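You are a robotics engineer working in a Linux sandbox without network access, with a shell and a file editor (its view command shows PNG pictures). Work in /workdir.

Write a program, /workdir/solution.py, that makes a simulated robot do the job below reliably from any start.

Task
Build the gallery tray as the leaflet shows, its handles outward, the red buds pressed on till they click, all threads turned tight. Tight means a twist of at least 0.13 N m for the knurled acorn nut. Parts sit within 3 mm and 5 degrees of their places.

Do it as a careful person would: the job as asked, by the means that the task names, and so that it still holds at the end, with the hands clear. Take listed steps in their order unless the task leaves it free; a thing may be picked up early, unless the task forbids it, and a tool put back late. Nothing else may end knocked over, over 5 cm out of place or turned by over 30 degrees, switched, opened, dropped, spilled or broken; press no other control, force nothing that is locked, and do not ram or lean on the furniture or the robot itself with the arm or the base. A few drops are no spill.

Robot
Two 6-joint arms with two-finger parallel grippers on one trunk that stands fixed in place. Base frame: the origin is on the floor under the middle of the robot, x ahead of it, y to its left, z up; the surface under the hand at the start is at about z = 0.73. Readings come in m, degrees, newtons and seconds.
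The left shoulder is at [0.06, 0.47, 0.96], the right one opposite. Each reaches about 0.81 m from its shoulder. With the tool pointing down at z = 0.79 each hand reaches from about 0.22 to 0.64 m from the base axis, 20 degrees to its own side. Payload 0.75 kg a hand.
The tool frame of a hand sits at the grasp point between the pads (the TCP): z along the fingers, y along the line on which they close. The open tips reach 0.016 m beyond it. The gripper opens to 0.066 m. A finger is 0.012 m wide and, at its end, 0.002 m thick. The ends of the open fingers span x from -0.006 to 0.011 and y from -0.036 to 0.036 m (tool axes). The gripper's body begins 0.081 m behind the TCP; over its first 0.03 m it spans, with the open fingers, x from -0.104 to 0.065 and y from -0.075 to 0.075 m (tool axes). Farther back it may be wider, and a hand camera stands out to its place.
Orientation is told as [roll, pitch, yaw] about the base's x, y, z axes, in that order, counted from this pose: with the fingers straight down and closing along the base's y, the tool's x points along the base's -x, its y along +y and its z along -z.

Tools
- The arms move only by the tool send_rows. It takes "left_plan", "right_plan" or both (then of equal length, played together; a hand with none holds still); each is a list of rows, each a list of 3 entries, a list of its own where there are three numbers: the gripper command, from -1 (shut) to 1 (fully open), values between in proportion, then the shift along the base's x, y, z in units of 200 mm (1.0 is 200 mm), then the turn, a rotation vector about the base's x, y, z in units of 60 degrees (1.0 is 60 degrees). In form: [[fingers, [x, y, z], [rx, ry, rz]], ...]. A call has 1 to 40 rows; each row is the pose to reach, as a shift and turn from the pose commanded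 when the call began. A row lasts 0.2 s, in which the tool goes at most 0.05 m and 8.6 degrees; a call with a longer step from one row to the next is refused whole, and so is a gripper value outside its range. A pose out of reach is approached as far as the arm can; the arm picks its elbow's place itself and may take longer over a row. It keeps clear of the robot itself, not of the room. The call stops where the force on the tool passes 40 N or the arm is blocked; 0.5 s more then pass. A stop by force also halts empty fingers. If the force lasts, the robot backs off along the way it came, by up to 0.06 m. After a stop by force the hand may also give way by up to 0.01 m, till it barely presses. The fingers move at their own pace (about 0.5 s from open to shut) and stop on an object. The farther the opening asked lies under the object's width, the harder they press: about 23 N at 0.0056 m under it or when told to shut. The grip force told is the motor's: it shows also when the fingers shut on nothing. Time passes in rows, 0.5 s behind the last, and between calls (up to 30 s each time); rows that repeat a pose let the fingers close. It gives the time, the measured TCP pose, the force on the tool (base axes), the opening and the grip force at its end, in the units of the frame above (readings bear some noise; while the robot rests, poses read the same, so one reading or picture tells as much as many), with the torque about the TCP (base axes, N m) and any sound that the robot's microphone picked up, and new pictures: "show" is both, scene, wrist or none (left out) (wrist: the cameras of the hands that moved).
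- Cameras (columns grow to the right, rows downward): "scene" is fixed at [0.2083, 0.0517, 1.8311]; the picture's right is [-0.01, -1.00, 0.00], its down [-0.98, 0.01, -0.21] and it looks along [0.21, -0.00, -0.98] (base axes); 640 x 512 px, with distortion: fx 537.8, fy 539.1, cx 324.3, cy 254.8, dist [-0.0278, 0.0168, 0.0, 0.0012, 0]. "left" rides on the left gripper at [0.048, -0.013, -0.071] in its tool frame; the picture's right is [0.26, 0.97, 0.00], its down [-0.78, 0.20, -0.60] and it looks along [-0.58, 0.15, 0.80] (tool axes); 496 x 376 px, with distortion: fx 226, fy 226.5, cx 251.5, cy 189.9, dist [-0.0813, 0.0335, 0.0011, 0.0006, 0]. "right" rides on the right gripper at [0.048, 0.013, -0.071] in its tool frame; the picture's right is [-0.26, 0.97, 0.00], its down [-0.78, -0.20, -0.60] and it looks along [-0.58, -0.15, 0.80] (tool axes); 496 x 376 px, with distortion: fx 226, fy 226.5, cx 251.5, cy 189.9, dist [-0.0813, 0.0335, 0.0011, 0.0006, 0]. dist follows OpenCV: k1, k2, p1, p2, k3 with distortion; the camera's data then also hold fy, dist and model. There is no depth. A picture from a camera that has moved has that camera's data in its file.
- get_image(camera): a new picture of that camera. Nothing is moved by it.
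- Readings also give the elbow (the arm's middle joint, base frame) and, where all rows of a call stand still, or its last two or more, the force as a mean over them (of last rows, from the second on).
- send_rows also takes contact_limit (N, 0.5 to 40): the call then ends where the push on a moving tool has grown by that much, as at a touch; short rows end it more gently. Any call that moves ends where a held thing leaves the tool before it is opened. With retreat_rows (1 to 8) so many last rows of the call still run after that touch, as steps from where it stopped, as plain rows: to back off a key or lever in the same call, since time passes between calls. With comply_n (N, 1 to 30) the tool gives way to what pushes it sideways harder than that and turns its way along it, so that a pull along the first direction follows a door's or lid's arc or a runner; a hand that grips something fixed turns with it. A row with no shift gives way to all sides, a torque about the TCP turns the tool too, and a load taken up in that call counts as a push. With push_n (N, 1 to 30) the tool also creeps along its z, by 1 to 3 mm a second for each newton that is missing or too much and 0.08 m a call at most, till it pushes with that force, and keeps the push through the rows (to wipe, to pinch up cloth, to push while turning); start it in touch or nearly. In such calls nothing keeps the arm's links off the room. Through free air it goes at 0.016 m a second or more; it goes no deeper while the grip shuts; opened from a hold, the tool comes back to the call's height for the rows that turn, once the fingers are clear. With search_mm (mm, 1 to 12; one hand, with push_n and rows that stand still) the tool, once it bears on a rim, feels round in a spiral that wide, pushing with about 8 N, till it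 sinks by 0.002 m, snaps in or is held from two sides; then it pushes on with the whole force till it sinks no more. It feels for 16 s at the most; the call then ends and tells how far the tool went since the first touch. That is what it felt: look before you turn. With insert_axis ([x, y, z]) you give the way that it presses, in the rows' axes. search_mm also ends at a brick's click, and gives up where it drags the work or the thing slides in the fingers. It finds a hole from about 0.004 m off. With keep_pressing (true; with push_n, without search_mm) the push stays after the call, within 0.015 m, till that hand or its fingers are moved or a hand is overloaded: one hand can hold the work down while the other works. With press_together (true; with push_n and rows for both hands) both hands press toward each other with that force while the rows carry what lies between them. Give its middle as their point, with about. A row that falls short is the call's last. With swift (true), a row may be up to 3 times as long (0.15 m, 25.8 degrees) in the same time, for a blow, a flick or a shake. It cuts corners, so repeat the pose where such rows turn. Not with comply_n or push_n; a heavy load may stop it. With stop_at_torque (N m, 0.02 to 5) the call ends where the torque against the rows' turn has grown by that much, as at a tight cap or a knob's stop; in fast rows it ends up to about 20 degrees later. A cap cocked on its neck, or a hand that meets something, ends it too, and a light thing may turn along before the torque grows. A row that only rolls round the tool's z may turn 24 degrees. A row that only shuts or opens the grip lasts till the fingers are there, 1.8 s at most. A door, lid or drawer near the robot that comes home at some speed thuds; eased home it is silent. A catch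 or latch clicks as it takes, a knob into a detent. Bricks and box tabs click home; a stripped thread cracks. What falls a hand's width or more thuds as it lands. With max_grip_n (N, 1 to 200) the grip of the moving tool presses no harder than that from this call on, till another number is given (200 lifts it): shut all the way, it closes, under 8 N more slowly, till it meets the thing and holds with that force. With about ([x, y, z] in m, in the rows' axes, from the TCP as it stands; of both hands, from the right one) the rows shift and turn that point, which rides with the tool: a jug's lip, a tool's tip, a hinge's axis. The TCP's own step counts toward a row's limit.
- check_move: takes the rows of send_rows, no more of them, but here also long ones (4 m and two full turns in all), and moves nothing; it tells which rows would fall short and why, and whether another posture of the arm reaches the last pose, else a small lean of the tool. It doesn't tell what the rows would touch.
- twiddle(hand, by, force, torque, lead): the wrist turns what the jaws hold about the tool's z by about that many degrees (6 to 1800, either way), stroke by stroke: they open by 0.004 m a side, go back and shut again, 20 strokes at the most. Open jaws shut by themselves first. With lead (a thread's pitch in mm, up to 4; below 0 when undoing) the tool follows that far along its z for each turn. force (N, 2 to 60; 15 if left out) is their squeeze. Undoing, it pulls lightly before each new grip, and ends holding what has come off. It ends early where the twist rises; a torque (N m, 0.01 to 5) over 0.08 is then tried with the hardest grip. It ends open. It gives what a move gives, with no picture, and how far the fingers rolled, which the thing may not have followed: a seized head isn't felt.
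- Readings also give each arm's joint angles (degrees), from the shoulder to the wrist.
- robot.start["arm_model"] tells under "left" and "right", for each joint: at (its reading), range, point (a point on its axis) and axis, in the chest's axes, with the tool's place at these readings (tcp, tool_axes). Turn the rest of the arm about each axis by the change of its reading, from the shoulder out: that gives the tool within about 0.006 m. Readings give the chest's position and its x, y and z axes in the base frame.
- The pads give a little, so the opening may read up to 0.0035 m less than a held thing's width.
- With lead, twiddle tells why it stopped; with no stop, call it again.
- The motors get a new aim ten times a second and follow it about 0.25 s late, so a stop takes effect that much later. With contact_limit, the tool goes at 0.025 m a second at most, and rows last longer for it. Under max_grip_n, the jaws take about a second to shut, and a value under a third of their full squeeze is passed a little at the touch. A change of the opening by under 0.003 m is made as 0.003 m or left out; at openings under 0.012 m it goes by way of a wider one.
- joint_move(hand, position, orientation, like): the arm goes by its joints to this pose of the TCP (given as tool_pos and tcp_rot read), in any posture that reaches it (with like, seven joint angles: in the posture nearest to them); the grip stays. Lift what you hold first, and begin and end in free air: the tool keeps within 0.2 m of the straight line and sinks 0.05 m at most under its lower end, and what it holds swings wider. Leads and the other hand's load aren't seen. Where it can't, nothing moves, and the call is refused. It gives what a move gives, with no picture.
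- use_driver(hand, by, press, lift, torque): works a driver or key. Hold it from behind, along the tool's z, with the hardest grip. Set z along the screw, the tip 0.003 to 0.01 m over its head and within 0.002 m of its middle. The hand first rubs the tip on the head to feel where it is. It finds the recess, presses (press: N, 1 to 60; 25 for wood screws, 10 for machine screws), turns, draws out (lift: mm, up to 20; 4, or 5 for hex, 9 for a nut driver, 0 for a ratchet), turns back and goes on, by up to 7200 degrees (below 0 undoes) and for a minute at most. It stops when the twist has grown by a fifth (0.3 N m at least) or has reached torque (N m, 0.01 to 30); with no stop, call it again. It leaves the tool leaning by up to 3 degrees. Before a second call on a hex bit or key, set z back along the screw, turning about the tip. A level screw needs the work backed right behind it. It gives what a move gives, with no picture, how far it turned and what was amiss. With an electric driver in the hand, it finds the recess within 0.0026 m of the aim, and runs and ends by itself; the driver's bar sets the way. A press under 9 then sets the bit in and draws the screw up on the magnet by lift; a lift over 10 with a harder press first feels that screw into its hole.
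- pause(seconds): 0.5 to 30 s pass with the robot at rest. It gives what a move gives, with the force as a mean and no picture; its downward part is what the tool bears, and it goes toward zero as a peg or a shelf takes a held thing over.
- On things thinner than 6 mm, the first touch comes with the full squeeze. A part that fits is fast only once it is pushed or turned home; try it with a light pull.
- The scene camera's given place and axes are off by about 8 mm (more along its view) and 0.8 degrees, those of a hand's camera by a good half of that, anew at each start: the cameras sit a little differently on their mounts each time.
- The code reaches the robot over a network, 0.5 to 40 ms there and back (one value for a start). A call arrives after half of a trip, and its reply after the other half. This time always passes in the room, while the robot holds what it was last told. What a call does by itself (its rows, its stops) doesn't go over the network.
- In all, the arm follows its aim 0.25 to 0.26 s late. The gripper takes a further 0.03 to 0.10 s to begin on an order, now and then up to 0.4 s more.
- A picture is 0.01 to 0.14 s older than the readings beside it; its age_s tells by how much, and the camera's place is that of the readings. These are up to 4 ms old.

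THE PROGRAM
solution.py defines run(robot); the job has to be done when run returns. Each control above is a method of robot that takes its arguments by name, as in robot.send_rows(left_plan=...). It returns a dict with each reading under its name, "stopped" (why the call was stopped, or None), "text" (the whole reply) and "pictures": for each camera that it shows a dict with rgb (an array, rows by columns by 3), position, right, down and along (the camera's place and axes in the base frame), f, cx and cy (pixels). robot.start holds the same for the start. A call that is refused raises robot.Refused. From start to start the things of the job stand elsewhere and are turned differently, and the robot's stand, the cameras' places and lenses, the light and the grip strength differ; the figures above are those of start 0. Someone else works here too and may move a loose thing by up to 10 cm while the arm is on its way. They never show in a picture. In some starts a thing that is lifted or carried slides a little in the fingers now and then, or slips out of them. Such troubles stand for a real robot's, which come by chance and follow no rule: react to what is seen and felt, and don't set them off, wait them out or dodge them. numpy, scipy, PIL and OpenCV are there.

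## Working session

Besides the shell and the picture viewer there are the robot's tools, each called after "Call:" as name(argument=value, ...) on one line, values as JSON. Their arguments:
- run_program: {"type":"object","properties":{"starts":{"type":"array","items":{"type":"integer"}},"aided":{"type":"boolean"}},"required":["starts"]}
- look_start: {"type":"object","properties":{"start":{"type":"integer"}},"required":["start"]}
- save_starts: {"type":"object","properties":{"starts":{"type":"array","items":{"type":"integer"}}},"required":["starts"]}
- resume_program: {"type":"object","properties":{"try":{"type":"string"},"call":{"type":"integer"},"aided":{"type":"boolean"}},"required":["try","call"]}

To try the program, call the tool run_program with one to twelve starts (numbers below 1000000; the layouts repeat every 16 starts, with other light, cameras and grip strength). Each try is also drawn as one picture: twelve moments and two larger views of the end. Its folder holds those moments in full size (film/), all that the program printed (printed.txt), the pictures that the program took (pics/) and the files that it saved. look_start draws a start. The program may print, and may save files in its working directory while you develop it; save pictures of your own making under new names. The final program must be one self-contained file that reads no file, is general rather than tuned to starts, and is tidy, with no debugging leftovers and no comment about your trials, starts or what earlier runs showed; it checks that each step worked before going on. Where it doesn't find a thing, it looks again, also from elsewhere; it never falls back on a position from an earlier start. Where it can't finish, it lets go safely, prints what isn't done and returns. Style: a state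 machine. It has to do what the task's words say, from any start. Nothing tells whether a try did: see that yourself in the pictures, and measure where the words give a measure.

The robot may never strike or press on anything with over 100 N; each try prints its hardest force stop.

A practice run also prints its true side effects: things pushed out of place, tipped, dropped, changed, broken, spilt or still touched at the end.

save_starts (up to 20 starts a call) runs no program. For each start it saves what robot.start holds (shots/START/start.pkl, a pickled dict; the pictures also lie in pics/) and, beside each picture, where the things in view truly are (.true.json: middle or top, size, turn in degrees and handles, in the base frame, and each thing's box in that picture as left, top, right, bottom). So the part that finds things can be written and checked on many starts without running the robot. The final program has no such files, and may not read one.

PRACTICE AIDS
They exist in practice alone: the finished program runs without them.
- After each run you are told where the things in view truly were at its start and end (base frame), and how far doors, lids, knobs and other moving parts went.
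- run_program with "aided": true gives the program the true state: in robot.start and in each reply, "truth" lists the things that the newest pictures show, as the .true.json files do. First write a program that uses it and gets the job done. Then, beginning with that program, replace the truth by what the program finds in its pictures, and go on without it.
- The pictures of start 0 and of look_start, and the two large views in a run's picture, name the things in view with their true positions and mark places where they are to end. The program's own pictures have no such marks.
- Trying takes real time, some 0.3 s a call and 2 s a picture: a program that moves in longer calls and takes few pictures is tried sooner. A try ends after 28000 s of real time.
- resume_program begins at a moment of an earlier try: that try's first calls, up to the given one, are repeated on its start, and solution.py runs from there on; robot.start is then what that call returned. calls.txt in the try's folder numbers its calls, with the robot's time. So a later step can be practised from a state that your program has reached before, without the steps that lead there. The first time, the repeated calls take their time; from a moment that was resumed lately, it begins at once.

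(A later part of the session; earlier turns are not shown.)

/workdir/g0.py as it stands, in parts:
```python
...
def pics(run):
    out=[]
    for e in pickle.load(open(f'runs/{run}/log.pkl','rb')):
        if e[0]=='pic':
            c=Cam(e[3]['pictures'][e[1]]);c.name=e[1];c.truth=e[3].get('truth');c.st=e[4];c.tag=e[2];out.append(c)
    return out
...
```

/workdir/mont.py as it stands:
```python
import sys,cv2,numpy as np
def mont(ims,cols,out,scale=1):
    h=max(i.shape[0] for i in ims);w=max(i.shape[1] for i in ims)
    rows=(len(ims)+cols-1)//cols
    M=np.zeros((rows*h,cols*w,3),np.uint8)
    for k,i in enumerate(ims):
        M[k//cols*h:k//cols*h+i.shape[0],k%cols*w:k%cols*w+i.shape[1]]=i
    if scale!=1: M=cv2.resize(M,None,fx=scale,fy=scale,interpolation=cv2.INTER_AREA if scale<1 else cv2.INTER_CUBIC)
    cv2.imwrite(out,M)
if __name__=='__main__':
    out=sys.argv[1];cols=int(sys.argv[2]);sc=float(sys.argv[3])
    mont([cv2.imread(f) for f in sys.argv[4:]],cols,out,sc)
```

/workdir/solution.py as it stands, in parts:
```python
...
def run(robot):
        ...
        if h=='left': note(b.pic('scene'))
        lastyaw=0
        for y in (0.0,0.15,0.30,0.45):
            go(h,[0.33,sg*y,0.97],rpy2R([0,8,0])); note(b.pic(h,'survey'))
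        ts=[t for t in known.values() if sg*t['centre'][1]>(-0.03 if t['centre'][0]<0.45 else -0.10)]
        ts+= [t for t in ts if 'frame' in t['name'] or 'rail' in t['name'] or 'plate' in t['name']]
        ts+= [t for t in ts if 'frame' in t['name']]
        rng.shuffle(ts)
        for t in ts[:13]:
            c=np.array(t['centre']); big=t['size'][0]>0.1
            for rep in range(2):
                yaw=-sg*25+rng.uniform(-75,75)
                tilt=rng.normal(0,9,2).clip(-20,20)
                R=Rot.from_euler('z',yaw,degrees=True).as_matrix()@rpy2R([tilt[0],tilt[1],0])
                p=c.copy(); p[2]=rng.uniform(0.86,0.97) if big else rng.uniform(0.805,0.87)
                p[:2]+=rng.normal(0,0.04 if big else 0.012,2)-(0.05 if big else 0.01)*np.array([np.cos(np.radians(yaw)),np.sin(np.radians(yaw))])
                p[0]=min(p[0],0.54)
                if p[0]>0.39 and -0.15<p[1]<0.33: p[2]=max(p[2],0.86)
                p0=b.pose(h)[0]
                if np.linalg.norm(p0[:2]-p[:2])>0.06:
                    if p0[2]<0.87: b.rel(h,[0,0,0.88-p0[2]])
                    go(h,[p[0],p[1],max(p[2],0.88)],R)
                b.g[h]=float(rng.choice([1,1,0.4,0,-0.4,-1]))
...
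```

View /workdir/v/a.png

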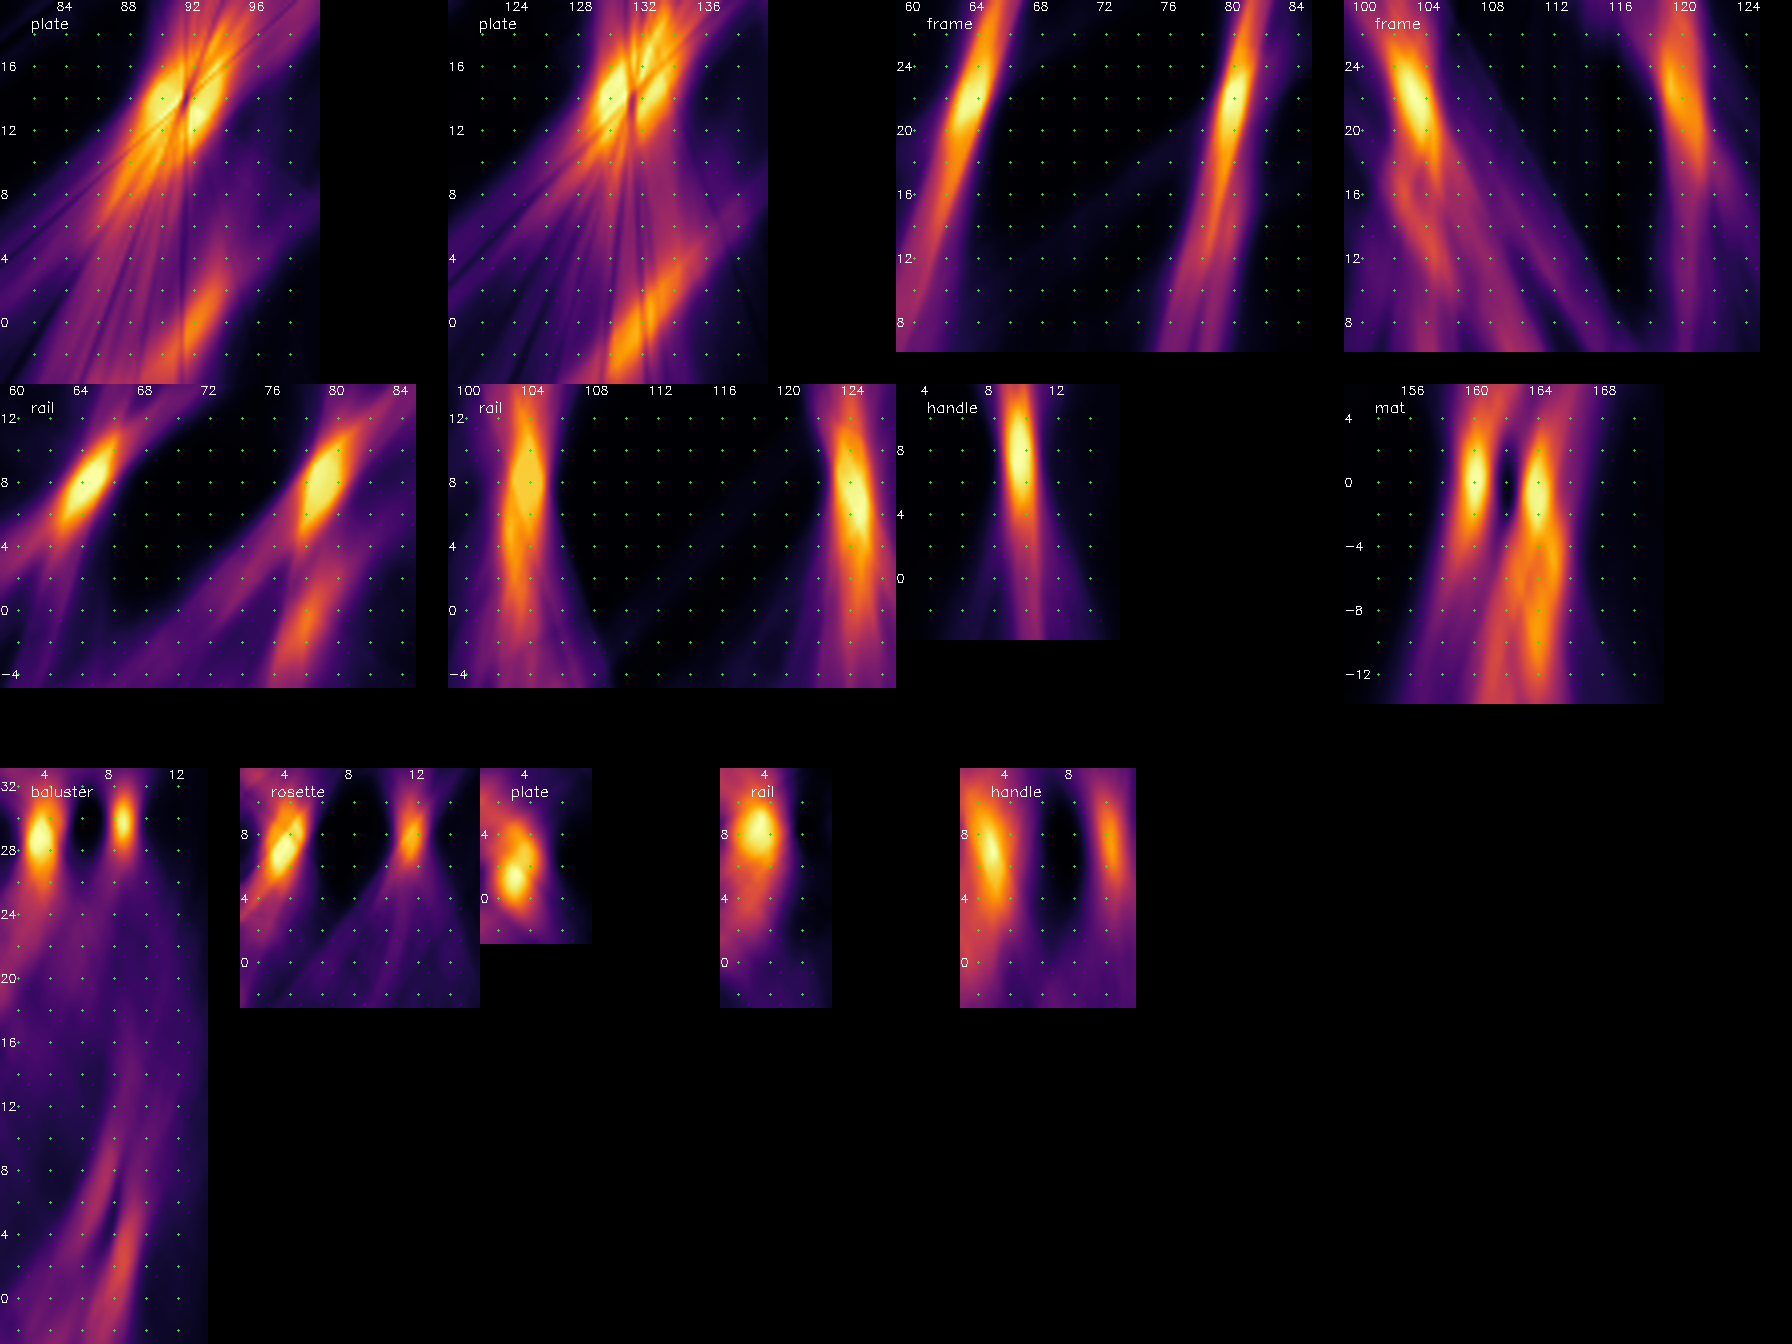

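```bash
cd /workdir
sed -i 's/for t in ts\[:13\]/for t in ts[:14]/; s/rng.uniform(0.805,0.87)/rng.uniform(0.80,0.85)/' solution.py
```

```text
(no output)
```

Call:
run_program(starts=[20,21,22,23,24,25,26,27,28,29,30,31], aided=true)

```text
start 20: the program ran to its end; ended at 259 s after 259 calls; force stops 9, the hardest at 40 N; side effects: none; picture: runs/005_start20/film.png
truly, at the start (base frame, m): cast foot frame middle [0.54, 0.095, 0.779], turned -90.0 degrees; chased oblong plate middle [0.54, 0.388, 0.747], turned -90.0 degrees; baluster middle [0.403, 0.225, 0.755], turned -90.0 degrees; baluster middle [0.325, 0.241, 0.755], turned -26.0 degrees; baluster middle [0.352, 0.344, 0.755], turned 171.0 degrees; baluster middle [0.301, 0.059, 0.745], turned -31.0 degrees; baluster middle [0.298, 0.189, 0.745], turned 63.0 degrees; baluster middle [0.39, 0.381, 0.755], turned -179.0 degrees; gallery rail middle [0.54, -0.202, 0.751], turned -90.0 degrees; scroll handle middle [0.375, -0.297, 0.756], turned 179.0 degrees; scroll handle middle [0.341, 0.496, 0.756], turned -35.0 degrees; rosette middle [0.403, -0.04, 0.744], turned -90.0 degrees; rosette middle [0.305, -0.048, 0.741], turned 116.0 degrees; knurled acorn nut middle [0.33, 0.001, 0.749], turned 119.0 degrees; knurled acorn nut middle [0.381, -0.198, 0.749], turned 134.0 degrees; knurled acorn nut middle [0.289, -0.131, 0.739], turned -108.0 degrees
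truly, at the end (base frame, m): cast foot frame middle [0.54, 0.095, 0.779], turned -90.0 degrees; chased oblong plate middle [0.54, 0.388, 0.747], turned -90.0 degrees; baluster middle [0.403, 0.225, 0.755], turned -90.0 degrees; baluster middle [0.325, 0.241, 0.755], turned -26.0 degrees; baluster middle [0.352, 0.344, 0.755], turned 171.0 degrees; baluster middle [0.301, 0.059, 0.745], turned -31.0 degrees; baluster middle [0.298, 0.189, 0.745], turned 63.0 degrees; baluster middle [0.39, 0.381, 0.755], turned -179.0 degrees; gallery rail middle [0.54, -0.202, 0.751], turned -90.0 degrees; scroll handle middle [0.375, -0.297, 0.756], turned 179.0 degrees; scroll handle middle [0.341, 0.496, 0.756], turned -35.0 degrees; rosette middle [0.403, -0.04, 0.744], turned -90.0 degrees; rosette middle [0.305, -0.048, 0.741], turned 116.0 degrees; knurled acorn nut middle [0.33, 0.001, 0.749], turned 119.0 degrees; knurled acorn nut middle [0.381, -0.198, 0.749], turned 134.0 degrees; knurled acorn nut middle [0.289, -0.131, 0.739], turned -108.0 degrees
STOP stopped in row 4 (right hand): the arm was blocked; the commanded pose is now the measured one
STOP stopped in row 12 (right hand): the force on the tool passed its limit at 40 N (the readings are from after the stop); the commanded pose is now the measured one
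STOP stopped in row 2 (right hand): the force on the tool passed its limit at 40 N (the readings are from after the stop); the commanded pose is now the measured one
STOP stopped in row 2 (right hand): the force on the tool passed its limit at 40 N (the readings are from after the stop); the commanded pose is now the measured one
STOP stopped in row 2 (right hand): the force on the tool passed its limit at 40 N (the readings are from after the stop); the commanded pose is now the measured one
STOP stopped in row 2 (right hand): the force on the tool passed its limit at 40 N (the readings are from after the stop); the commanded pose is now the measured one
STOP stopped in row 2 (right hand): the force on the tool passed its limit at 40 N (the readings are from after the stop); the commanded pose is now the measured one
STOP stopped in row 6 (right hand): the arm was blocked; the commanded pose is now the measured one
STOP stopped in row 5 (right hand): the arm was blocked; the commanded pose is now the measured one
STOP stopped in row 10 (right hand): the arm was blocked; the commanded pose is now the measured one
STOP stopped in row 9 (right hand): the arm was blocked; the commanded pose is now the measured one
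STOP stopped in row 8 (right hand): the arm was blocked; the commanded pose is now the measured one
STOP stopped in row 7 (right hand): the arm was blocked; the commanded pose is now the measured one
STOP stopped in row 4 (right hand): the force on the tool passed its limit at 40 N (the readings are from after the stop); the commanded pose is now the measured one
STOP stopped in row 2 (right hand): the force on the tool passed its limit at 40 N (the readings are from after the stop); the commanded pose is now the measured one
STOP stopped in row 2 (right hand): the force on the tool passed its limit at 40 N (the readings are from after the stop); the commanded pose is now the measured one
STOP stopped in row 4 (right hand): the arm was blocked; the commanded pose is now the measured one
STOP stopped in row 4 (right hand): the arm was blocked; the commanded pose is now the measured one

start 21: the program ran to its end; ended at 170 s after 168 calls; force stops 0; side effects: none; picture: runs/005_start21/film.png
truly, at the start (base frame, m): cast foot frame middle [0.585, 0.152, 0.774], turned 2.0 degrees; chased oblong plate middle [0.576, 0.4, 0.747], turned -94.0 degrees; baluster middle [0.386, 0.226, 0.755], turned -168.0 degrees; baluster middle [0.327, 0.109, 0.755], turned 95.0 degrees; baluster middle [0.366, 0.342, 0.755], turned -137.0 degrees; baluster middle [0.296, 0.159, 0.745], turned -111.0 degrees; baluster middle [0.421, 0.292, 0.755], turned -86.0 degrees; baluster middle [0.334, 0.388, 0.755], turned 134.0 degrees; gallery rail middle [0.54, -0.202, 0.751], turned -90.0 degrees; scroll handle middle [0.372, -0.315, 0.756], turned -44.0 degrees; scroll handle middle [0.325, 0.508, 0.756], turned 73.0 degrees; rosette middle [0.611, -0.04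, 0.744], turned 124.0 degrees; rosette middle [0.324, -0.045, 0.744], turned 159.0 degrees; knurled acorn nut middle [0.315, 0.058, 0.749], turned 5.0 degrees; knurled acorn nut middle [0.419, -0.169, 0.749], turned 39.0 degrees; knurled acorn nut middle [0.399, -0.112, 0.749], turned -126.0 degrees
truly, at the end (base frame, m): cast foot frame middle [0.585, 0.152, 0.774], turned 2.0 degrees; chased oblong plate middle [0.576, 0.4, 0.747], turned -94.0 degrees; baluster middle [0.386, 0.226, 0.755], turned -168.0 degrees; baluster middle [0.327, 0.109, 0.755], turned 95.0 degrees; baluster middle [0.366, 0.342, 0.755], turned -137.0 degrees; baluster middle [0.296, 0.159, 0.745], turned -111.0 degrees; baluster middle [0.421, 0.292, 0.755], turned -86.0 degrees; baluster middle [0.334, 0.388, 0.755], turned 134.0 degrees; gallery rail middle [0.54, -0.202, 0.751], turned -90.0 degrees; scroll handle middle [0.372, -0.315, 0.756], turned -44.0 degrees; scroll handle middle [0.325, 0.508, 0.756], turned 73.0 degrees; rosette middle [0.611, -0.04, 0.744], turned 124.0 degrees; rosette middle [0.324, -0.045, 0.744], turned 159.0 degrees; knurled acorn nut middle [0.315, 0.058, 0.749], turned 5.0 degrees; knurled acorn nut middle [0.419, -0.169, 0.749], turned 39.0 degrees; knurled acorn nut middle [0.399, -0.112, 0.749], turned -126.0 degrees

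start 22: the program ran to its end; ended at 243 s after 257 calls; force stops 0; side effects: none; picture: runs/005_start22/film.png
truly, at the start (base frame, m): cast foot frame middle [0.54, 0.045, 0.779], turned -90.0 degrees; chased oblong plate middle [0.585, 0.34, 0.747], turned -96.0 degrees; baluster middle [0.431, 0.169, 0.755], turned -75.0 degrees; baluster middle [0.325, 0.02, 0.755], turned 102.0 degrees; baluster middle [0.418, 0.48, 0.755], turned -27.0 degrees; baluster middle [0.346, 0.155, 0.755], turned 82.0 degrees; baluster middle [0.344, 0.207, 0.755], turned -179.0 degrees; baluster middle [0.451, 0.334, 0.755], turned -46.0 degrees; gallery rail middle [0.54, -0.252, 0.751], turned -90.0 degrees; scroll handle middle [0.389, -0.335, 0.756], turned -54.0 degrees; scroll handle middle [0.351, 0.328, 0.756], turned -145.0 degrees; rosette middle [0.403, -0.09, 0.744], turned -90.0 degrees; rosette middle [0.305, 0.19, 0.741], turned 36.0 degrees; knurled acorn nut middle [0.273, -0.121, 0.739], turned 109.0 degrees; knurled acorn nut middle [0.425, -0.2, 0.749], turned 140.0 degrees; knurled acorn nut middle [0.295, -0.157, 0.739], turned -178.0 degrees
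truly, at the end (base frame, m): cast foot frame middle [0.54, 0.045, 0.779], turned -90.0 degrees; chased oblong plate middle [0.585, 0.34, 0.747], turned -96.0 degrees; baluster middle [0.431, 0.169, 0.755], turned -75.0 degrees; baluster middle [0.325, 0.02, 0.755], turned 102.0 degrees; baluster middle [0.418, 0.48, 0.755], turned -27.0 degrees; baluster middle [0.346, 0.155, 0.755], turned 82.0 degrees; baluster middle [0.344, 0.207, 0.755], turned -179.0 degrees; baluster middle [0.451, 0.334, 0.755], turned -46.0 degrees; gallery rail middle [0.54, -0.252, 0.751], turned -90.0 degrees; scroll handle middle [0.389, -0.335, 0.756], turned -54.0 degrees; scroll handle middle [0.351, 0.328, 0.756], turned -145.0 degrees; rosette middle [0.403, -0.09, 0.744], turned -90.0 degrees; knurled acorn nut middle [0.273, -0.121, 0.739], turned 109.0 degrees; knurled acorn nut middle [0.427, -0.198, 0.749], turned 54.0 degrees; knurled acorn nut middle [0.295, -0.157, 0.739], turned -178.0 degrees; knurled acorn nut middle [0.353, -0.222, 0.749], turned 43.0 degrees

start 23: the program ran to its end; ended at 231 s after 251 calls; force stops 0; side effects: none; picture: runs/005_start23/film.png
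truly, at the start (base frame, m): cast foot frame middle [0.59, 0.045, 0.779], turned -90.0 degrees; chased oblong plate middle [0.59, 0.338, 0.747], turned -90.0 degrees; baluster middle [0.453, 0.175, 0.755], turned -90.0 degrees; baluster middle [0.362, 0.093, 0.755], turned -64.0 degrees; baluster middle [0.363, 0.283, 0.755], turned -147.0 degrees; baluster middle [0.331, 0.241, 0.738], turned -82.0 degrees; baluster middle [0.401, 0.168, 0.755], turned 3.0 degrees; baluster middle [0.337, 0.321, 0.738], turned 91.0 degrees; gallery rail middle [0.59, -0.252, 0.751], turned -90.0 degrees; scroll handle middle [0.412, -0.39, 0.756], turned -56.0 degrees; scroll handle middle [0.437, 0.449, 0.756], turned 179.0 degrees; rosette middle [0.468, -0.077, 0.744], turned -60.0 degrees; rosette middle [0.355, -0.02, 0.741], turned 13.0 degrees; knurled acorn nut middle [0.391, 0.023, 0.749], turned -171.0 degrees; knurled acorn nut middle [0.436, -0.247, 0.749], turned 172.0 degrees; knurled acorn nut middle [0.473, -0.167, 0.749], turned -59.0 degrees
truly, at the end (base frame, m): cast foot frame middle [0.59, 0.045, 0.779], turned -90.0 degrees; chased oblong plate middle [0.59, 0.338, 0.747], turned -90.0 degrees; baluster middle [0.453, 0.175, 0.755], turned -90.0 degrees; baluster middle [0.363, 0.283, 0.755], turned -147.0 degrees; baluster middle [0.337, 0.321, 0.738], turned 91.0 degrees; gallery rail middle [0.59, -0.252, 0.751], turned -90.0 degrees; scroll handle middle [0.412, -0.39, 0.756], turned -56.0 degrees; scroll handle middle [0.437, 0.449, 0.756], turned 179.0 degrees; rosette middle [0.468, -0.077, 0.744], turned -60.0 degrees; knurled acorn nut middle [0.436, -0.247, 0.749], turned 172.0 degrees; knurled acorn nut middle [0.473, -0.167, 0.749],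 turned -59.0 degrees; knurled acorn nut middle [0.346, -0.241, 0.742], turned 151.0 degrees; enamel bud middle [0.421, -0.012, 0.748], turned 149.0 degrees; enamel bud middle [0.342, -0.065, 0.738], turned -69.0 degrees; flannel middle [0.795, -0.578, 0.75], its own corners [[0.664, -0.534, 0.731], [0.712, -0.592, 0.731], [0.855, -0.67, 0.731], [0.857, -0.463, 0.731]], 29% lying open; gallery board middle [0.525, 0.045, 0.738], turned -90.0 degrees

start 24: the program ran to its end; ended at 257 s after 293 calls; force stops 0; side effects: none; picture: runs/005_start24/film.png
truly, at the start (base frame, m): cast foot frame middle [0.54, 0.045, 0.779], turned -90.0 degrees; chased oblong plate middle [0.569, 0.425, 0.747], turned -76.0 degrees; baluster middle [0.378, 0.169, 0.755], turned 20.0 degrees; baluster middle [0.281, 0.261, 0.738], turned -95.0 degrees; baluster middle [0.387, 0.309, 0.755], turned 134.0 degrees; baluster middle [0.327, 0.095, 0.755], turned 153.0 degrees; baluster middle [0.356, 0.206, 0.755], turned 127.0 degrees; baluster middle [0.301, 0.311, 0.745], turned 87.0 degrees; gallery rail middle [0.54, -0.252, 0.751], turned -90.0 degrees; scroll handle middle [0.348, -0.327, 0.756], turned -144.0 degrees; scroll handle middle [0.36, 0.365, 0.756], turned 95.0 degrees; rosette middle [0.403, -0.09, 0.744], turned -90.0 degrees; rosette middle [0.306, -0.139, 0.741], turned -33.0 degrees; knurled acorn nut middle [0.315, -0.017, 0.749], turned 42.0 degrees; knurled acorn nut middle [0.392, -0.229, 0.749], turned 60.0 degrees; knurled acorn nut middle [0.276, -0.028, 0.739], turned -49.0 degrees
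truly, at the end (base frame, m): cast foot frame middle [0.54, 0.045, 0.779], turned -90.0 degrees; chased oblong plate middle [0.569, 0.425, 0.747], turned -76.0 degrees; baluster middle [0.378, 0.169, 0.755], turned 20.0 degrees; baluster middle [0.281, 0.261, 0.738], turned -95.0 degrees; baluster middle [0.387, 0.309, 0.755], turned 134.0 degrees; baluster middle [0.327, 0.095, 0.755], turned 153.0 degrees; baluster middle [0.356, 0.206, 0.755], turned 127.0 degrees; baluster middle [0.301, 0.311, 0.745], turned 87.0 degrees; gallery rail middle [0.54, -0.252, 0.751], turned -90.0 degrees; scroll handle middle [0.348, -0.327, 0.756], turned -144.0 degrees; scroll handle middle [0.36, 0.365, 0.756], turned 95.0 degrees; rosette middle [0.403, -0.09, 0.744], turned -90.0 degrees; rosette middle [0.306, -0.139, 0.741], turned -33.0 degrees; knurled acorn nut middle [0.315, -0.017, 0.749], turned 42.0 degrees; knurled acorn nut middle [0.392, -0.229, 0.749], turned 60.0 degrees; knurled acorn nut middle [0.276, -0.028, 0.739], turned -49.0 degrees
STOP stopped in row 4 (right hand): the arm was blocked; the commanded pose is now the measured one
STOP stopped in row 7 (right hand): the arm was blocked; the commanded pose is now the measured one
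STOP stopped in row 2 (right hand): the arm was blocked; the commanded pose is now the measured one

start 25: the program ran to its end; ended at 261 s after 290 calls; force stops 0; side effects: none; picture: runs/005_start25/film.png
truly, at the start (base frame, m): cast foot frame middle [0.545, 0.053, 0.779], turned -89.0 degrees; chased oblong plate middle [0.572, 0.346, 0.747], turned 100.0 degrees; baluster middle [0.407, 0.181, 0.755], turned -89.0 degrees; baluster middle [0.406, 0.236, 0.755], turned -89.0 degrees; baluster middle [0.397, 0.355, 0.755], turned 16.0 degrees; baluster middle [0.295, 0.039, 0.738], turned -89.0 degrees; baluster middle [0.304, 0.205, 0.745], turned 66.0 degrees; baluster middle [0.392, 0.286, 0.755], turned 58.0 degrees; gallery rail middle [0.548, -0.244, 0.751], turned -89.0 degrees; scroll handle middle [0.399, -0.333, 0.756], turned 80.0 degrees; scroll handle middle [0.359, 0.461, 0.756], turned -109.0 degrees; rosette middle [0.41, -0.084, 0.744], turned -89.0 degrees; rosette middle [0.322, -0.019, 0.744], turned -65.0 degrees; knurled acorn nut middle [0.297, 0.118, 0.739], turned 135.0 degrees; knurled acorn nut middle [0.394, -0.22, 0.749], turned 169.0 degrees; knurled acorn nut middle [0.32, 0.149, 0.749], turned 77.0 degrees
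truly, at the end (base frame, m): cast foot frame middle [0.545, 0.053, 0.779], turned -89.0 degrees; chased oblong plate middle [0.572, 0.346, 0.747], turned 100.0 degrees; baluster middle [0.407, 0.181, 0.755], turned -89.0 degrees; baluster middle [0.406, 0.236, 0.755], turned -89.0 degrees; baluster middle [0.397, 0.355, 0.755], turned 16.0 degrees; baluster middle [0.295, 0.039, 0.738], turned -89.0 degrees; baluster middle [0.304, 0.205, 0.745], turned 66.0 degrees; baluster middle [0.392, 0.286, 0.755], turned 58.0 degrees; gallery rail middle [0.548, -0.244, 0.751], turned -89.0 degrees; scroll handle middle [0.399, -0.333, 0.756], turned 80.0 degrees; scroll handle middle [0.359, 0.461, 0.756], turned -109.0 degrees; rosette middle [0.41, -0.084, 0.744], turned -89.0 degrees; rosette middle [0.322, -0.019, 0.744], turned -65.0 degrees; knurled acorn nut middle [0.297, 0.118, 0.739], turned 135.0 degrees; knurled acorn nut middle [0.394, -0.217, 0.749], turned 90.0 degrees; knurled acorn nut middle [0.353, 0.111, 0.749], turned 35.0 degrees
STOP stopped in row 10 (right hand): the arm was blocked; the commanded pose is now the measured one
STOP stopped in row 11 (right hand): the arm was blocked; the commanded pose is now the measured one

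start 26: the program ran to its end; ended at 220 s after 220 calls; force stops 0; side effects: none; picture: runs/005_start26/film.png
truly, at the start (base frame, m): cast foot frame middle [0.578, 0.019, 0.774], turned 166.0 degrees; chased oblong plate middle [0.54, 0.338, 0.747], turned -90.0 degrees; baluster middle [0.419, 0.181, 0.755], turned -161.0 degrees; baluster middle [0.287, 0.27, 0.738], turned 90.0 degrees; baluster middle [0.372, 0.481, 0.755], turned 121.0 degrees; baluster middle [0.312, 0.202, 0.755], turned 135.0 degrees; baluster middle [0.328, 0.109, 0.755], turned 10.0 degrees; baluster middle [0.34, 0.324, 0.755], turned -168.0 degrees; gallery rail middle [0.54, -0.252, 0.751], turned -90.0 degrees; scroll handle middle [0.361, -0.366, 0.756], turned 149.0 degrees; scroll handle middle [0.372, 0.396, 0.756], turned 90.0 degrees; rosette middle [0.403, -0.09, 0.744], turned -90.0 degrees; rosette middle [0.289, 0.161, 0.734], turned -37.0 degrees; knurled acorn nut middle [0.352, -0.15, 0.749], turned -135.0 degrees; knurled acorn nut middle [0.407, -0.246, 0.749], turned -96.0 degrees; knurled acorn nut middle [0.344, 0.05, 0.749], turned 179.0 degrees
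truly, at the end (base frame, m): cast foot frame middle [0.578, 0.019, 0.774], turned 166.0 degrees; chased oblong plate middle [0.54, 0.338, 0.747], turned -90.0 degrees; baluster middle [0.287, 0.27, 0.738], turned 90.0 degrees; baluster middle [0.312, 0.202, 0.755], turned 135.0 degrees; baluster middle [0.328, 0.109, 0.755], turned 10.0 degrees; baluster middle [0.34, 0.324, 0.755], turned -168.0 degrees; gallery rail middle [0.54, -0.252, 0.751], turned -90.0 degrees; scroll handle middle [0.361, -0.366, 0.756], turned 149.0 degrees; rosette middle [0.403, -0.09, 0.744], turned -90.0 degrees; rosette middle [0.289, 0.161, 0.734], turned -37.0 degrees; knurled acorn nut middle [0.354, -0.152, 0.749], turned -54.0 degrees; knurled acorn nut middle [0.41, -0.247, 0.749], turned -18.0 degrees; knurled acorn nut middle [0.344, 0.047, 0.749], turned -93.0 degrees; knurled acorn nut middle [0.346, -0.232, 0.749], turned 70.0 degrees; enamel bud middle [0.408, 0.001, 0.748], turned -57.0 degrees; enamel bud middle [0.361, -0.099, 0.748], turned -61.0 degrees

start 27: the program ran to its end; ended at 232 s after 240 calls; force stops 0; side effects: none; picture: runs/005_start27/film.png
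truly, at the start (base frame, m): cast foot frame middle [0.54, 0.045, 0.779], turned -90.0 degrees; chased oblong plate middle [0.54, 0.338, 0.747], turned -90.0 degrees; baluster middle [0.389, 0.182, 0.755], turned -26.0 degrees; baluster middle [0.313, 0.11, 0.755], turned -84.0 degrees; baluster middle [0.338, 0.287, 0.755], turned 152.0 degrees; baluster middle [0.343, 0.015, 0.755], turned 14.0 degrees; baluster middle [0.331, 0.143, 0.755], turned 80.0 degrees; baluster middle [0.378, 0.461, 0.755], turned 151.0 degrees; gallery rail middle [0.54, -0.252, 0.751], turned -90.0 degrees; scroll handle middle [0.372, -0.306, 0.756], turned -90.0 degrees; scroll handle middle [0.372, 0.396, 0.756], turned 90.0 degrees; rosette middle [0.426, -0.073, 0.744], turned 20.0 degrees; rosette middle [0.297, -0.049, 0.734], turned 99.0 degrees; knurled acorn nut middle [0.326, 0.057, 0.749], turned -134.0 degrees; knurled acorn nut middle [0.425, -0.212, 0.749], turned -6.0 degrees; knurled acorn nut middle [0.3, -0.181, 0.739], turned 80.0 degrees
truly, at the end (base frame, m): cast foot frame middle [0.54, 0.045, 0.779], turned -90.0 degrees; chased oblong plate middle [0.54, 0.338, 0.747], turned -90.0 degrees; baluster middle [0.389, 0.182, 0.755], turned -26.0 degrees; baluster middle [0.313, 0.11, 0.755], turned -84.0 degrees; baluster middle [0.338, 0.287, 0.755], turned 152.0 degrees; baluster middle [0.343, 0.015, 0.755], turned 14.0 degrees; baluster middle [0.331, 0.143, 0.755], turned 80.0 degrees; baluster middle [0.378, 0.461, 0.755], turned 151.0 degrees; gallery rail middle [0.54, -0.252, 0.751], turned -90.0 degrees; scroll handle middle [0.372, -0.306, 0.756], turned -90.0 degrees; scroll handle middle [0.372, 0.396, 0.756], turned 90.0 degrees; rosette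 middle [0.426, -0.073, 0.744], turned 20.0 degrees; rosette middle [0.297, -0.049, 0.734], turned 99.0 degrees; knurled acorn nut middle [0.326, 0.057, 0.749], turned -134.0 degrees; knurled acorn nut middle [0.425, -0.212, 0.749], turned -6.0 degrees; knurled acorn nut middle [0.3, -0.181, 0.739], turned 80.0 degrees

start 28: the program ran to its end; ended at 209 s after 211 calls; force stops 0; side effects: none; picture: runs/005_start28/film.png
truly, at the start (base frame, m): cast foot frame middle [0.54, 0.095, 0.779], turned -90.0 degrees; chased oblong plate middle [0.593, 0.451, 0.747], turned -6.0 degrees; baluster middle [0.403, 0.225, 0.755], turned -90.0 degrees; baluster middle [0.488, 0.309, 0.755], turned -38.0 degrees; baluster middle [0.349, 0.371, 0.755], turned 48.0 degrees; baluster middle [0.536, 0.29, 0.755], turned 144.0 degrees; baluster middle [0.296, 0.132, 0.745], turned 119.0 degrees; baluster middle [0.383, 0.334, 0.755], turned 94.0 degrees; gallery rail middle [0.54, -0.202, 0.751], turned -90.0 degrees; scroll handle middle [0.372, -0.256, 0.756], turned -90.0 degrees; scroll handle middle [0.324, 0.479, 0.756], turned 152.0 degrees; rosette middle [0.403, -0.04, 0.744], turned -90.0 degrees; rosette middle [0.291, 0.086, 0.734], turned 146.0 degrees; knurled acorn nut middle [0.332, 0.03, 0.749], turned -102.0 degrees; knurled acorn nut middle [0.389, -0.308, 0.749], turned -85.0 degrees; knurled acorn nut middle [0.341, -0.076, 0.749], turned 88.0 degrees
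truly, at the end (base frame, m): cast foot frame middle [0.54, 0.095, 0.779], turned -90.0 degrees; chased oblong plate middle [0.593, 0.451, 0.747], turned -6.0 degrees; baluster middle [0.403, 0.225, 0.755], turned -90.0 degrees; baluster middle [0.488, 0.309, 0.755], turned -38.0 degrees; baluster middle [0.349, 0.371, 0.755], turned 48.0 degrees; baluster middle [0.536, 0.29, 0.755], turned 144.0 degrees; baluster middle [0.296, 0.132, 0.745], turned 119.0 degrees; baluster middle [0.383, 0.334, 0.755], turned 94.0 degrees; gallery rail middle [0.54, -0.202, 0.751], turned -90.0 degrees; scroll handle middle [0.372, -0.256, 0.756], turned -90.0 degrees; scroll handle middle [0.324, 0.479, 0.756], turned 152.0 degrees; rosette middle [0.403, -0.04, 0.744], turned -90.0 degrees; rosette middle [0.291, 0.086, 0.734], turned 146.0 degrees; knurled acorn nut middle [0.378, 0.099, 0.749], turned 147.0 degrees; knurled acorn nut middle [0.392, -0.308, 0.749], turned 4.0 degrees; knurled acorn nut middle [0.344, -0.076, 0.749], turned -1.0 degrees

start 29: the program ran to its end; ended at 200 s after 205 calls; force stops 0; side effects: none; picture: runs/005_start29/film.png
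truly, at the start (base frame, m): cast foot frame middle [0.593, 0.087, 0.774], turned 179.0 degrees; chased oblong plate middle [0.54, 0.438, 0.747], turned -90.0 degrees; baluster middle [0.506, 0.245, 0.755], turned -98.0 degrees; baluster middle [0.33, 0.223, 0.755], turned 76.0 degrees; baluster middle [0.323, 0.419, 0.755], turned 180.0 degrees; baluster middle [0.407, 0.357, 0.755], turned 34.0 degrees; baluster middle [0.356, 0.271, 0.755], turned 166.0 degrees; baluster middle [0.411, 0.423, 0.755], turned -174.0 degrees; gallery rail middle [0.54, -0.152, 0.751], turned -90.0 degrees; scroll handle middle [0.351, -0.208, 0.756], turned -99.0 degrees; scroll handle middle [0.374, 0.539, 0.756], turned 60.0 degrees; rosette middle [0.403, 0.01, 0.744], turned -90.0 degrees; rosette middle [0.288, 0.191, 0.734], turned 17.0 degrees; knurled acorn nut middle [0.335, 0.048, 0.749], turned -133.0 degrees; knurled acorn nut middle [0.352, -0.317, 0.742], turned -85.0 degrees; knurled acorn nut middle [0.284, 0.131, 0.739], turned 112.0 degrees
truly, at the end (base frame, m): cast foot frame middle [0.593, 0.087, 0.774], turned 179.0 degrees; chased oblong plate middle [0.54, 0.438, 0.747], turned -90.0 degrees; baluster middle [0.506, 0.245, 0.755], turned -98.0 degrees; baluster middle [0.33, 0.223, 0.755], turned 76.0 degrees; baluster middle [0.323, 0.419, 0.755], turned 180.0 degrees; baluster middle [0.407, 0.357, 0.755], turned 34.0 degrees; baluster middle [0.356, 0.271, 0.755], turned 166.0 degrees; baluster middle [0.411, 0.423, 0.755], turned -174.0 degrees; gallery rail middle [0.54, -0.152, 0.751], turned -90.0 degrees; scroll handle middle [0.351, -0.208, 0.756], turned -99.0 degrees; scroll handle middle [0.374, 0.539, 0.756], turned 60.0 degrees;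 rosette middle [0.403, 0.01, 0.744], turned -90.0 degrees; rosette middle [0.288, 0.191, 0.734], turned 17.0 degrees; knurled acorn nut middle [0.335, 0.048, 0.749], turned -133.0 degrees; knurled acorn nut middle [0.352, -0.317, 0.742], turned -85.0 degrees; knurled acorn nut middle [0.284, 0.131, 0.739], turned 112.0 degrees
STOP stopped in row 8 (left hand): the arm was blocked; the commanded pose is now the measured one
STOP stopped in row 5 (left hand): the arm was blocked; the commanded pose is now the measured one
STOP stopped in row 4 (left hand): the arm was blocked; the commanded pose is now the measured one
STOP stopped in row 5 (left hand): the arm was blocked; the commanded pose is now the measured one
STOP stopped in row 7 (left hand): the arm was blocked; the commanded pose is now the measured one

start 30: the program ran to its end; ended at 170 s after 173 calls; force stops 0; side effects: none; picture: runs/005_start30/film.png
truly, at the start (base frame, m): cast foot frame middle [0.618, 0.125, 0.775], turned 88.0 degrees; chased oblong plate middle [0.548, 0.439, 0.747], turned -90.0 degrees; baluster middle [0.625, 0.276, 0.755], turned -57.0 degrees; baluster middle [0.286, 0.167, 0.745], turned -116.0 degrees; baluster middle [0.298, 0.421, 0.745], turned 5.0 degrees; baluster middle [0.374, 0.339, 0.755], turned 165.0 degrees; baluster middle [0.293, 0.221, 0.745], turned -52.0 degrees; baluster middle [0.366, 0.424, 0.755], turned -139.0 degrees; gallery rail middle [0.55, -0.151, 0.751], turned -90.0 degrees; scroll handle middle [0.353, -0.268, 0.756], turned -173.0 degrees; scroll handle middle [0.34, 0.568, 0.756], turned -149.0 degrees; rosette middle [0.402, 0.029, 0.744], turned 29.0 degrees; rosette middle [0.336, 0.108, 0.744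], turned 52.0 degrees; knurled acorn nut middle [0.355, -0.021, 0.749], turned 19.0 degrees; knurled acorn nut middle [0.387, -0.148, 0.749], turned 83.0 degrees; knurled acorn nut middle [0.302, 0.006, 0.739], turned 133.0 degrees
truly, at the end (base frame, m): cast foot frame middle [0.618, 0.125, 0.775], turned 88.0 degrees; chased oblong plate middle [0.548, 0.439, 0.747], turned -90.0 degrees; baluster middle [0.625, 0.276, 0.755], turned -57.0 degrees; baluster middle [0.286, 0.167, 0.745], turned -116.0 degrees; baluster middle [0.298, 0.421, 0.745], turned 5.0 degrees; baluster middle [0.374, 0.339, 0.755], turned 165.0 degrees; baluster middle [0.293, 0.221, 0.745], turned -52.0 degrees; baluster middle [0.366, 0.424, 0.755], turned -139.0 degrees; gallery rail middle [0.55, -0.151, 0.751], turned -90.0 degrees; scroll handle middle [0.353, -0.268, 0.756], turned -173.0 degrees; scroll handle middle [0.34, 0.568, 0.756], turned -149.0 degrees; rosette middle [0.402, 0.029, 0.744], turned 29.0 degrees; rosette middle [0.336, 0.108, 0.744], turned 52.0 degrees; knurled acorn nut middle [0.355, -0.021, 0.749], turned 19.0 degrees; knurled acorn nut middle [0.302, 0.006, 0.739], turned 133.0 degrees; enamel bud middle [0.411, 0.232, 0.748], turned -5.0 degrees

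start 31: the program ran to its end; ended at 212 s after 231 calls; force stops 0; side effects: none; picture: runs/005_start31/film.png
truly, at the start (base frame, m): cast foot frame middle [0.54, 0.045, 0.779], turned -90.0 degrees; chased oblong plate middle [0.54, 0.338, 0.747], turned -90.0 degrees; baluster middle [0.438, 0.174, 0.755], turned 165.0 degrees; baluster middle [0.338, 0.006, 0.755], turned -75.0 degrees; baluster middle [0.341, 0.461, 0.755], turned 31.0 degrees; baluster middle [0.366, 0.198, 0.755], turned 131.0 degrees; baluster middle [0.289, 0.198, 0.738], turned 88.0 degrees; baluster middle [0.331, 0.329, 0.755], turned -27.0 degrees; gallery rail middle [0.54, -0.252, 0.751], turned -90.0 degrees; scroll handle middle [0.399, -0.332, 0.756], turned 175.0 degrees; scroll handle middle [0.372, 0.396, 0.756], turned 90.0 degrees; rosette middle [0.403, -0.09, 0.744], turned -90.0 degrees; rosette middle [0.312, -0.144, 0.744], turned -170.0 degrees; knurled acorn nut middle [0.287, 0.048, 0.739], turned 165.0 degrees; knurled acorn nut middle [0.405, -0.248, 0.749], turned -139.0 degrees; knurled acorn nut middle [0.291, 0.125, 0.739], turned 32.0 degrees
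truly, at the end (base frame, m): cast foot frame middle [0.54, 0.045, 0.779], turned -90.0 degrees; chased oblong plate middle [0.54, 0.338, 0.747], turned -90.0 degrees; baluster middle [0.438, 0.174, 0.755], turned 165.0 degrees; baluster middle [0.338, 0.006, 0.755], turned -75.0 degrees; baluster middle [0.341, 0.461, 0.755], turned 31.0 degrees; baluster middle [0.366, 0.198, 0.755], turned 131.0 degrees; baluster middle [0.289, 0.198, 0.738], turned 88.0 degrees; baluster middle [0.331, 0.329, 0.755], turned -27.0 degrees; gallery rail middle [0.54, -0.252, 0.751], turned -90.0 degrees; scroll handle middle [0.399, -0.332, 0.756], turned 175.0 degrees; scroll handle middle [0.372, 0.396, 0.756], turned 90.0 degrees; rosette middle [0.403, -0.09, 0.744], turned -90.0 degrees; rosette middle [0.312, -0.144, 0.744], turned -170.0 degrees; knurled acorn nut middle [0.287, 0.048, 0.739], turned 165.0 degrees; knurled acorn nut middle [0.405, -0.248, 0.749], turned -139.0 degrees; knurled acorn nut middle [0.291, 0.125, 0.739], turned 32.0 degrees
STOP stopped in row 3 (left hand): the arm was blocked; the commanded pose is now the measured one
STOP stopped in row 15 (left hand): the arm was blocked; the commanded pose is now the measured one
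```

```bash
cd /workdir
python3 - <<'E'
import pickle,numpy as np
for r in (20,24,25,29,31):
    L=[e for e in pickle.load(open(f'runs/005_start{r}/log.pkl','rb')) if e[0]=='rows']
    n=0
    for i,e in enumerate(L):
        if e[4]['stopped']:
            h=e[1];n+=1
            if n>(5 if r==20 else 2): break
            print(r,i,h,'from',L[i-1][4][h+'_tool_pos'],L[i-1][4][h+'_tcp_rot'],'d',(np.array(e[2][-1][1])*.2).round(3),'at',e[4][h+'_tool_pos'],e[4][h+'_tcp_rot'],e[4][h+'_joint angles'],e[4][h+'_force'],e[4]['stopped'][30:55])
L=[e for e in pickle.load(open(f'runs/005_start24/log.pkl','rb')) if e[0]=='rows']
import re
print(set(re.sub(r'[-0-9.]+','#',l) for e in L for l in e[4]['text'].split('\n')))
E
```

```text
20 122 right from [0.3779, -0.0509, 0.9014] [-3.1, 18.7, 45.4] d [-0.081 -0.085 -0.021] at [0.3776, -0.0517, 0.901] [-3.2, 19.0, 45.4] [53.1, 69.0, 0.0, 6.0, -0.8, 124.3, 6.8] [4.2, 6.3, 2.7]  the arm was blocked; the
20 139 right from [0.3752, -0.0542, 0.9027] [-3.2, 20.0, 45.4] d [ 0.09  -0.063 -0.015] at [0.4557, -0.1186, 0.9039] [-16.5, 11.9, -40.9] [38.5, 67.4, 0.0, 9.0, 9.7, 121.9, 81.4] [6.6, 6.3, 6.4] : the force on the tool p
20 140 right from [0.4557, -0.1186, 0.9039] [-16.5, 11.9, -40.9] d [ 0.009  0.001 -0.016] at [0.4584, -0.1151, 0.9033] [-15.4, 13.3, -43.1] [37.9, 67.3, 0.0, 9.2, 11.9, 120.5, 83.7] [3.5, 3.4, 2.9]  the force on the tool pa
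20 141 right from [0.4584, -0.1151, 0.9033] [-15.4, 13.3, -43.1] d [ 0.006 -0.002 -0.015] at [0.4572, -0.1179, 0.904] [-16.3, 13.9, -43.8] [37.5, 67.3, 0.0, 9.4, 12.6, 121.2, 84.2] [3.8, 2.9, 4.4]  the force on the tool pa
20 142 right from [0.4572, -0.1179, 0.904] [-16.3, 13.9, -43.8] d [ 0.008  0.    -0.016] at [0.4582, -0.1163, 0.9047] [-15.6, 14.2, -44.2] [37.4, 67.2, 0.0, 9.2, 13.1, 120.7, 84.6] [4.4, 3.6, 4.3]  the force on the tool pa
24 103 right from [0.4266, -0.0468, 0.8951] [-18.4, -4.5, 9.7] d [-0.034 -0.039 -0.015] at [0.4195, -0.0475, 0.8951] [-19.1, -6.2, 3.1] [55.4, 71.5, 0.0, 2.3, -18.3, 116.9, 46.5] [-3.5, -5.0, -1.5]  the arm was blocked; the
24 150 right from [0.427, -0.0366, 0.8902] [-15.2, -3.8, 10.3] d [-0.125 -0.089 -0.01 ] at [0.36, -0.0423, 0.9006] [-20.7, -9.8, -30.0] [58.6, 71.2, 0.0, 2.5, -12.0, 126.5, 84.9] [-3.6, -5.1, -3.2]  the arm was blocked; the
25 149 right from [0.4195, -0.0144, 0.8982] [0.8, 4.9, 4.5] d [-0.035 -0.322 -0.018] at [0.5378, -0.2588, 0.9062] [27.3, 1.3, 66.5] [17.6, 71.6, 0.0, 1.8, 20.8, 126.8, -39.0] [-3.5, -0.8, -1.1] : the arm was blocked; th
25 185 right from [0.4901, -0.0695, 0.8977] [5.7, 1.7, 32.5] d [-0.219 -0.304 -0.018] at [0.5158, -0.2156, 0.8925] [19.7, 6.5, 95.2] [28.4, 71.6, 0.0, 2.8, 2.4, 126.3, -64.6] [-6.9, -4.3, -3.8] : the arm was blocked; th
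29 38 left from [0.5398, 0.0897, 0.9676] [3.7, -12.5, -77.7] d [ 0.     0.413 -0.026] at [0.5474, 0.1873, 0.9278] [-5.1, 2.3, -80.9] [29.6, 63.5, 0.0, 9.9, 1.5, 112.1, -50.8] [-0.5, 0.1, -3.5] the arm was blocked; the 
29 39 left from [0.5474, 0.1873, 0.9278] [-5.1, 2.3, -80.9] d [-0.007  0.315  0.014] at [0.5386, 0.2209, 0.9084] [-11.7, 8.5, -82.9] [27.6, 65.4, 0.0, 10.9, -0.3, 118.1, -54.6] [1.0, -0.8, 1.9] the arm was blocked; the 
31 66 left from [0.3349, -0.0254, 0.8921] [-0.1, 7.2, -85.7] d [-0.017  0.033 -0.012] at [0.3357, -0.0252, 0.8917] [0.0, 7.1, -85.7] [61.9, 71.3, 0.0, 1.2, -3.2, 114.0, -24.9] [-2.2, 4.6, -0.6] the arm was blocked; the 
31 87 left from [0.3345, -0.0241, 0.8944] [-0.6, 7.9, -86.0] d [-0.085  0.524  0.106] at [0.5727, 0.4653, 1.0649] [2.7, 2.8, -0.1] [1.6, 52.1, 0.0, 4.1, -3.3, 126.6, -0.6] [7.0, 0.5, 5.9]  the arm was blocked; the
{'left_tool_pos: [#, #, #]', 'left_joint angles: [#, #, #, #, #, #, #]', 't: #', 'right_elbow: [#, #, #]', 'right_force: [#, #, #]', 'right_joint angles: [#, #, #, #, #, #, #]', 'left_tcp_rot: [#, #, #]', 'left_wrist_torque: [#, #, #]', 'stops so far: #', "left joints allow a turn about the tool's z of: [#, #]", 'left hand out of reach, approached as far as the arm can: row # (row #: the arm is stretched; short by # m and # degrees)', 'chest axes: [[#, #, #], [#, #, #], [#, #, #]]', 'left_elbow: [#, #, #]', "right joints allow a turn about the tool's z of: [#, #]", 'right hand out of reach, approached as far as the arm can: row # (row #: the arm is stretched; short by # m and # degrees)', 'stopped in row # (right hand): the arm was blocked; the commanded pose is now the measured one', 'right_finger_force: #', 'chest position: [#, #, #]', 'left_force: [#, #, #]', 'left_opening: #', 'right hand out of reach, approached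 as far as the arm can: row # (row #: joint #, # at its end (# is at the shoulder); short by # m and # degrees)', 'right hand out of reach, approached as far as the arm can: row # (row #: joint # at its end (# is at the shoulder); short by # m and # degrees)', 'right_tool_pos: [#, #, #]', 'right_opening: #', 'right hand out of reach, approached as far as the arm can: row # (row #: joint #, #, # at its end (# is at the shoulder); short by # m and # degrees)', 'right_tcp_rot: [#, #, #]', 'right_wrist_torque: [#, #, #]', 'left hand out of reach, approached as far as the arm can: row # (row #: joint # at its end (# is at the shoulder); short by # m and # degrees)', "right hand out of reach, approached as far as the arm can: row # (row #: the arm can't take that pose from this posture; short by # m and # degrees)", 'left_finger_force: #'}
```

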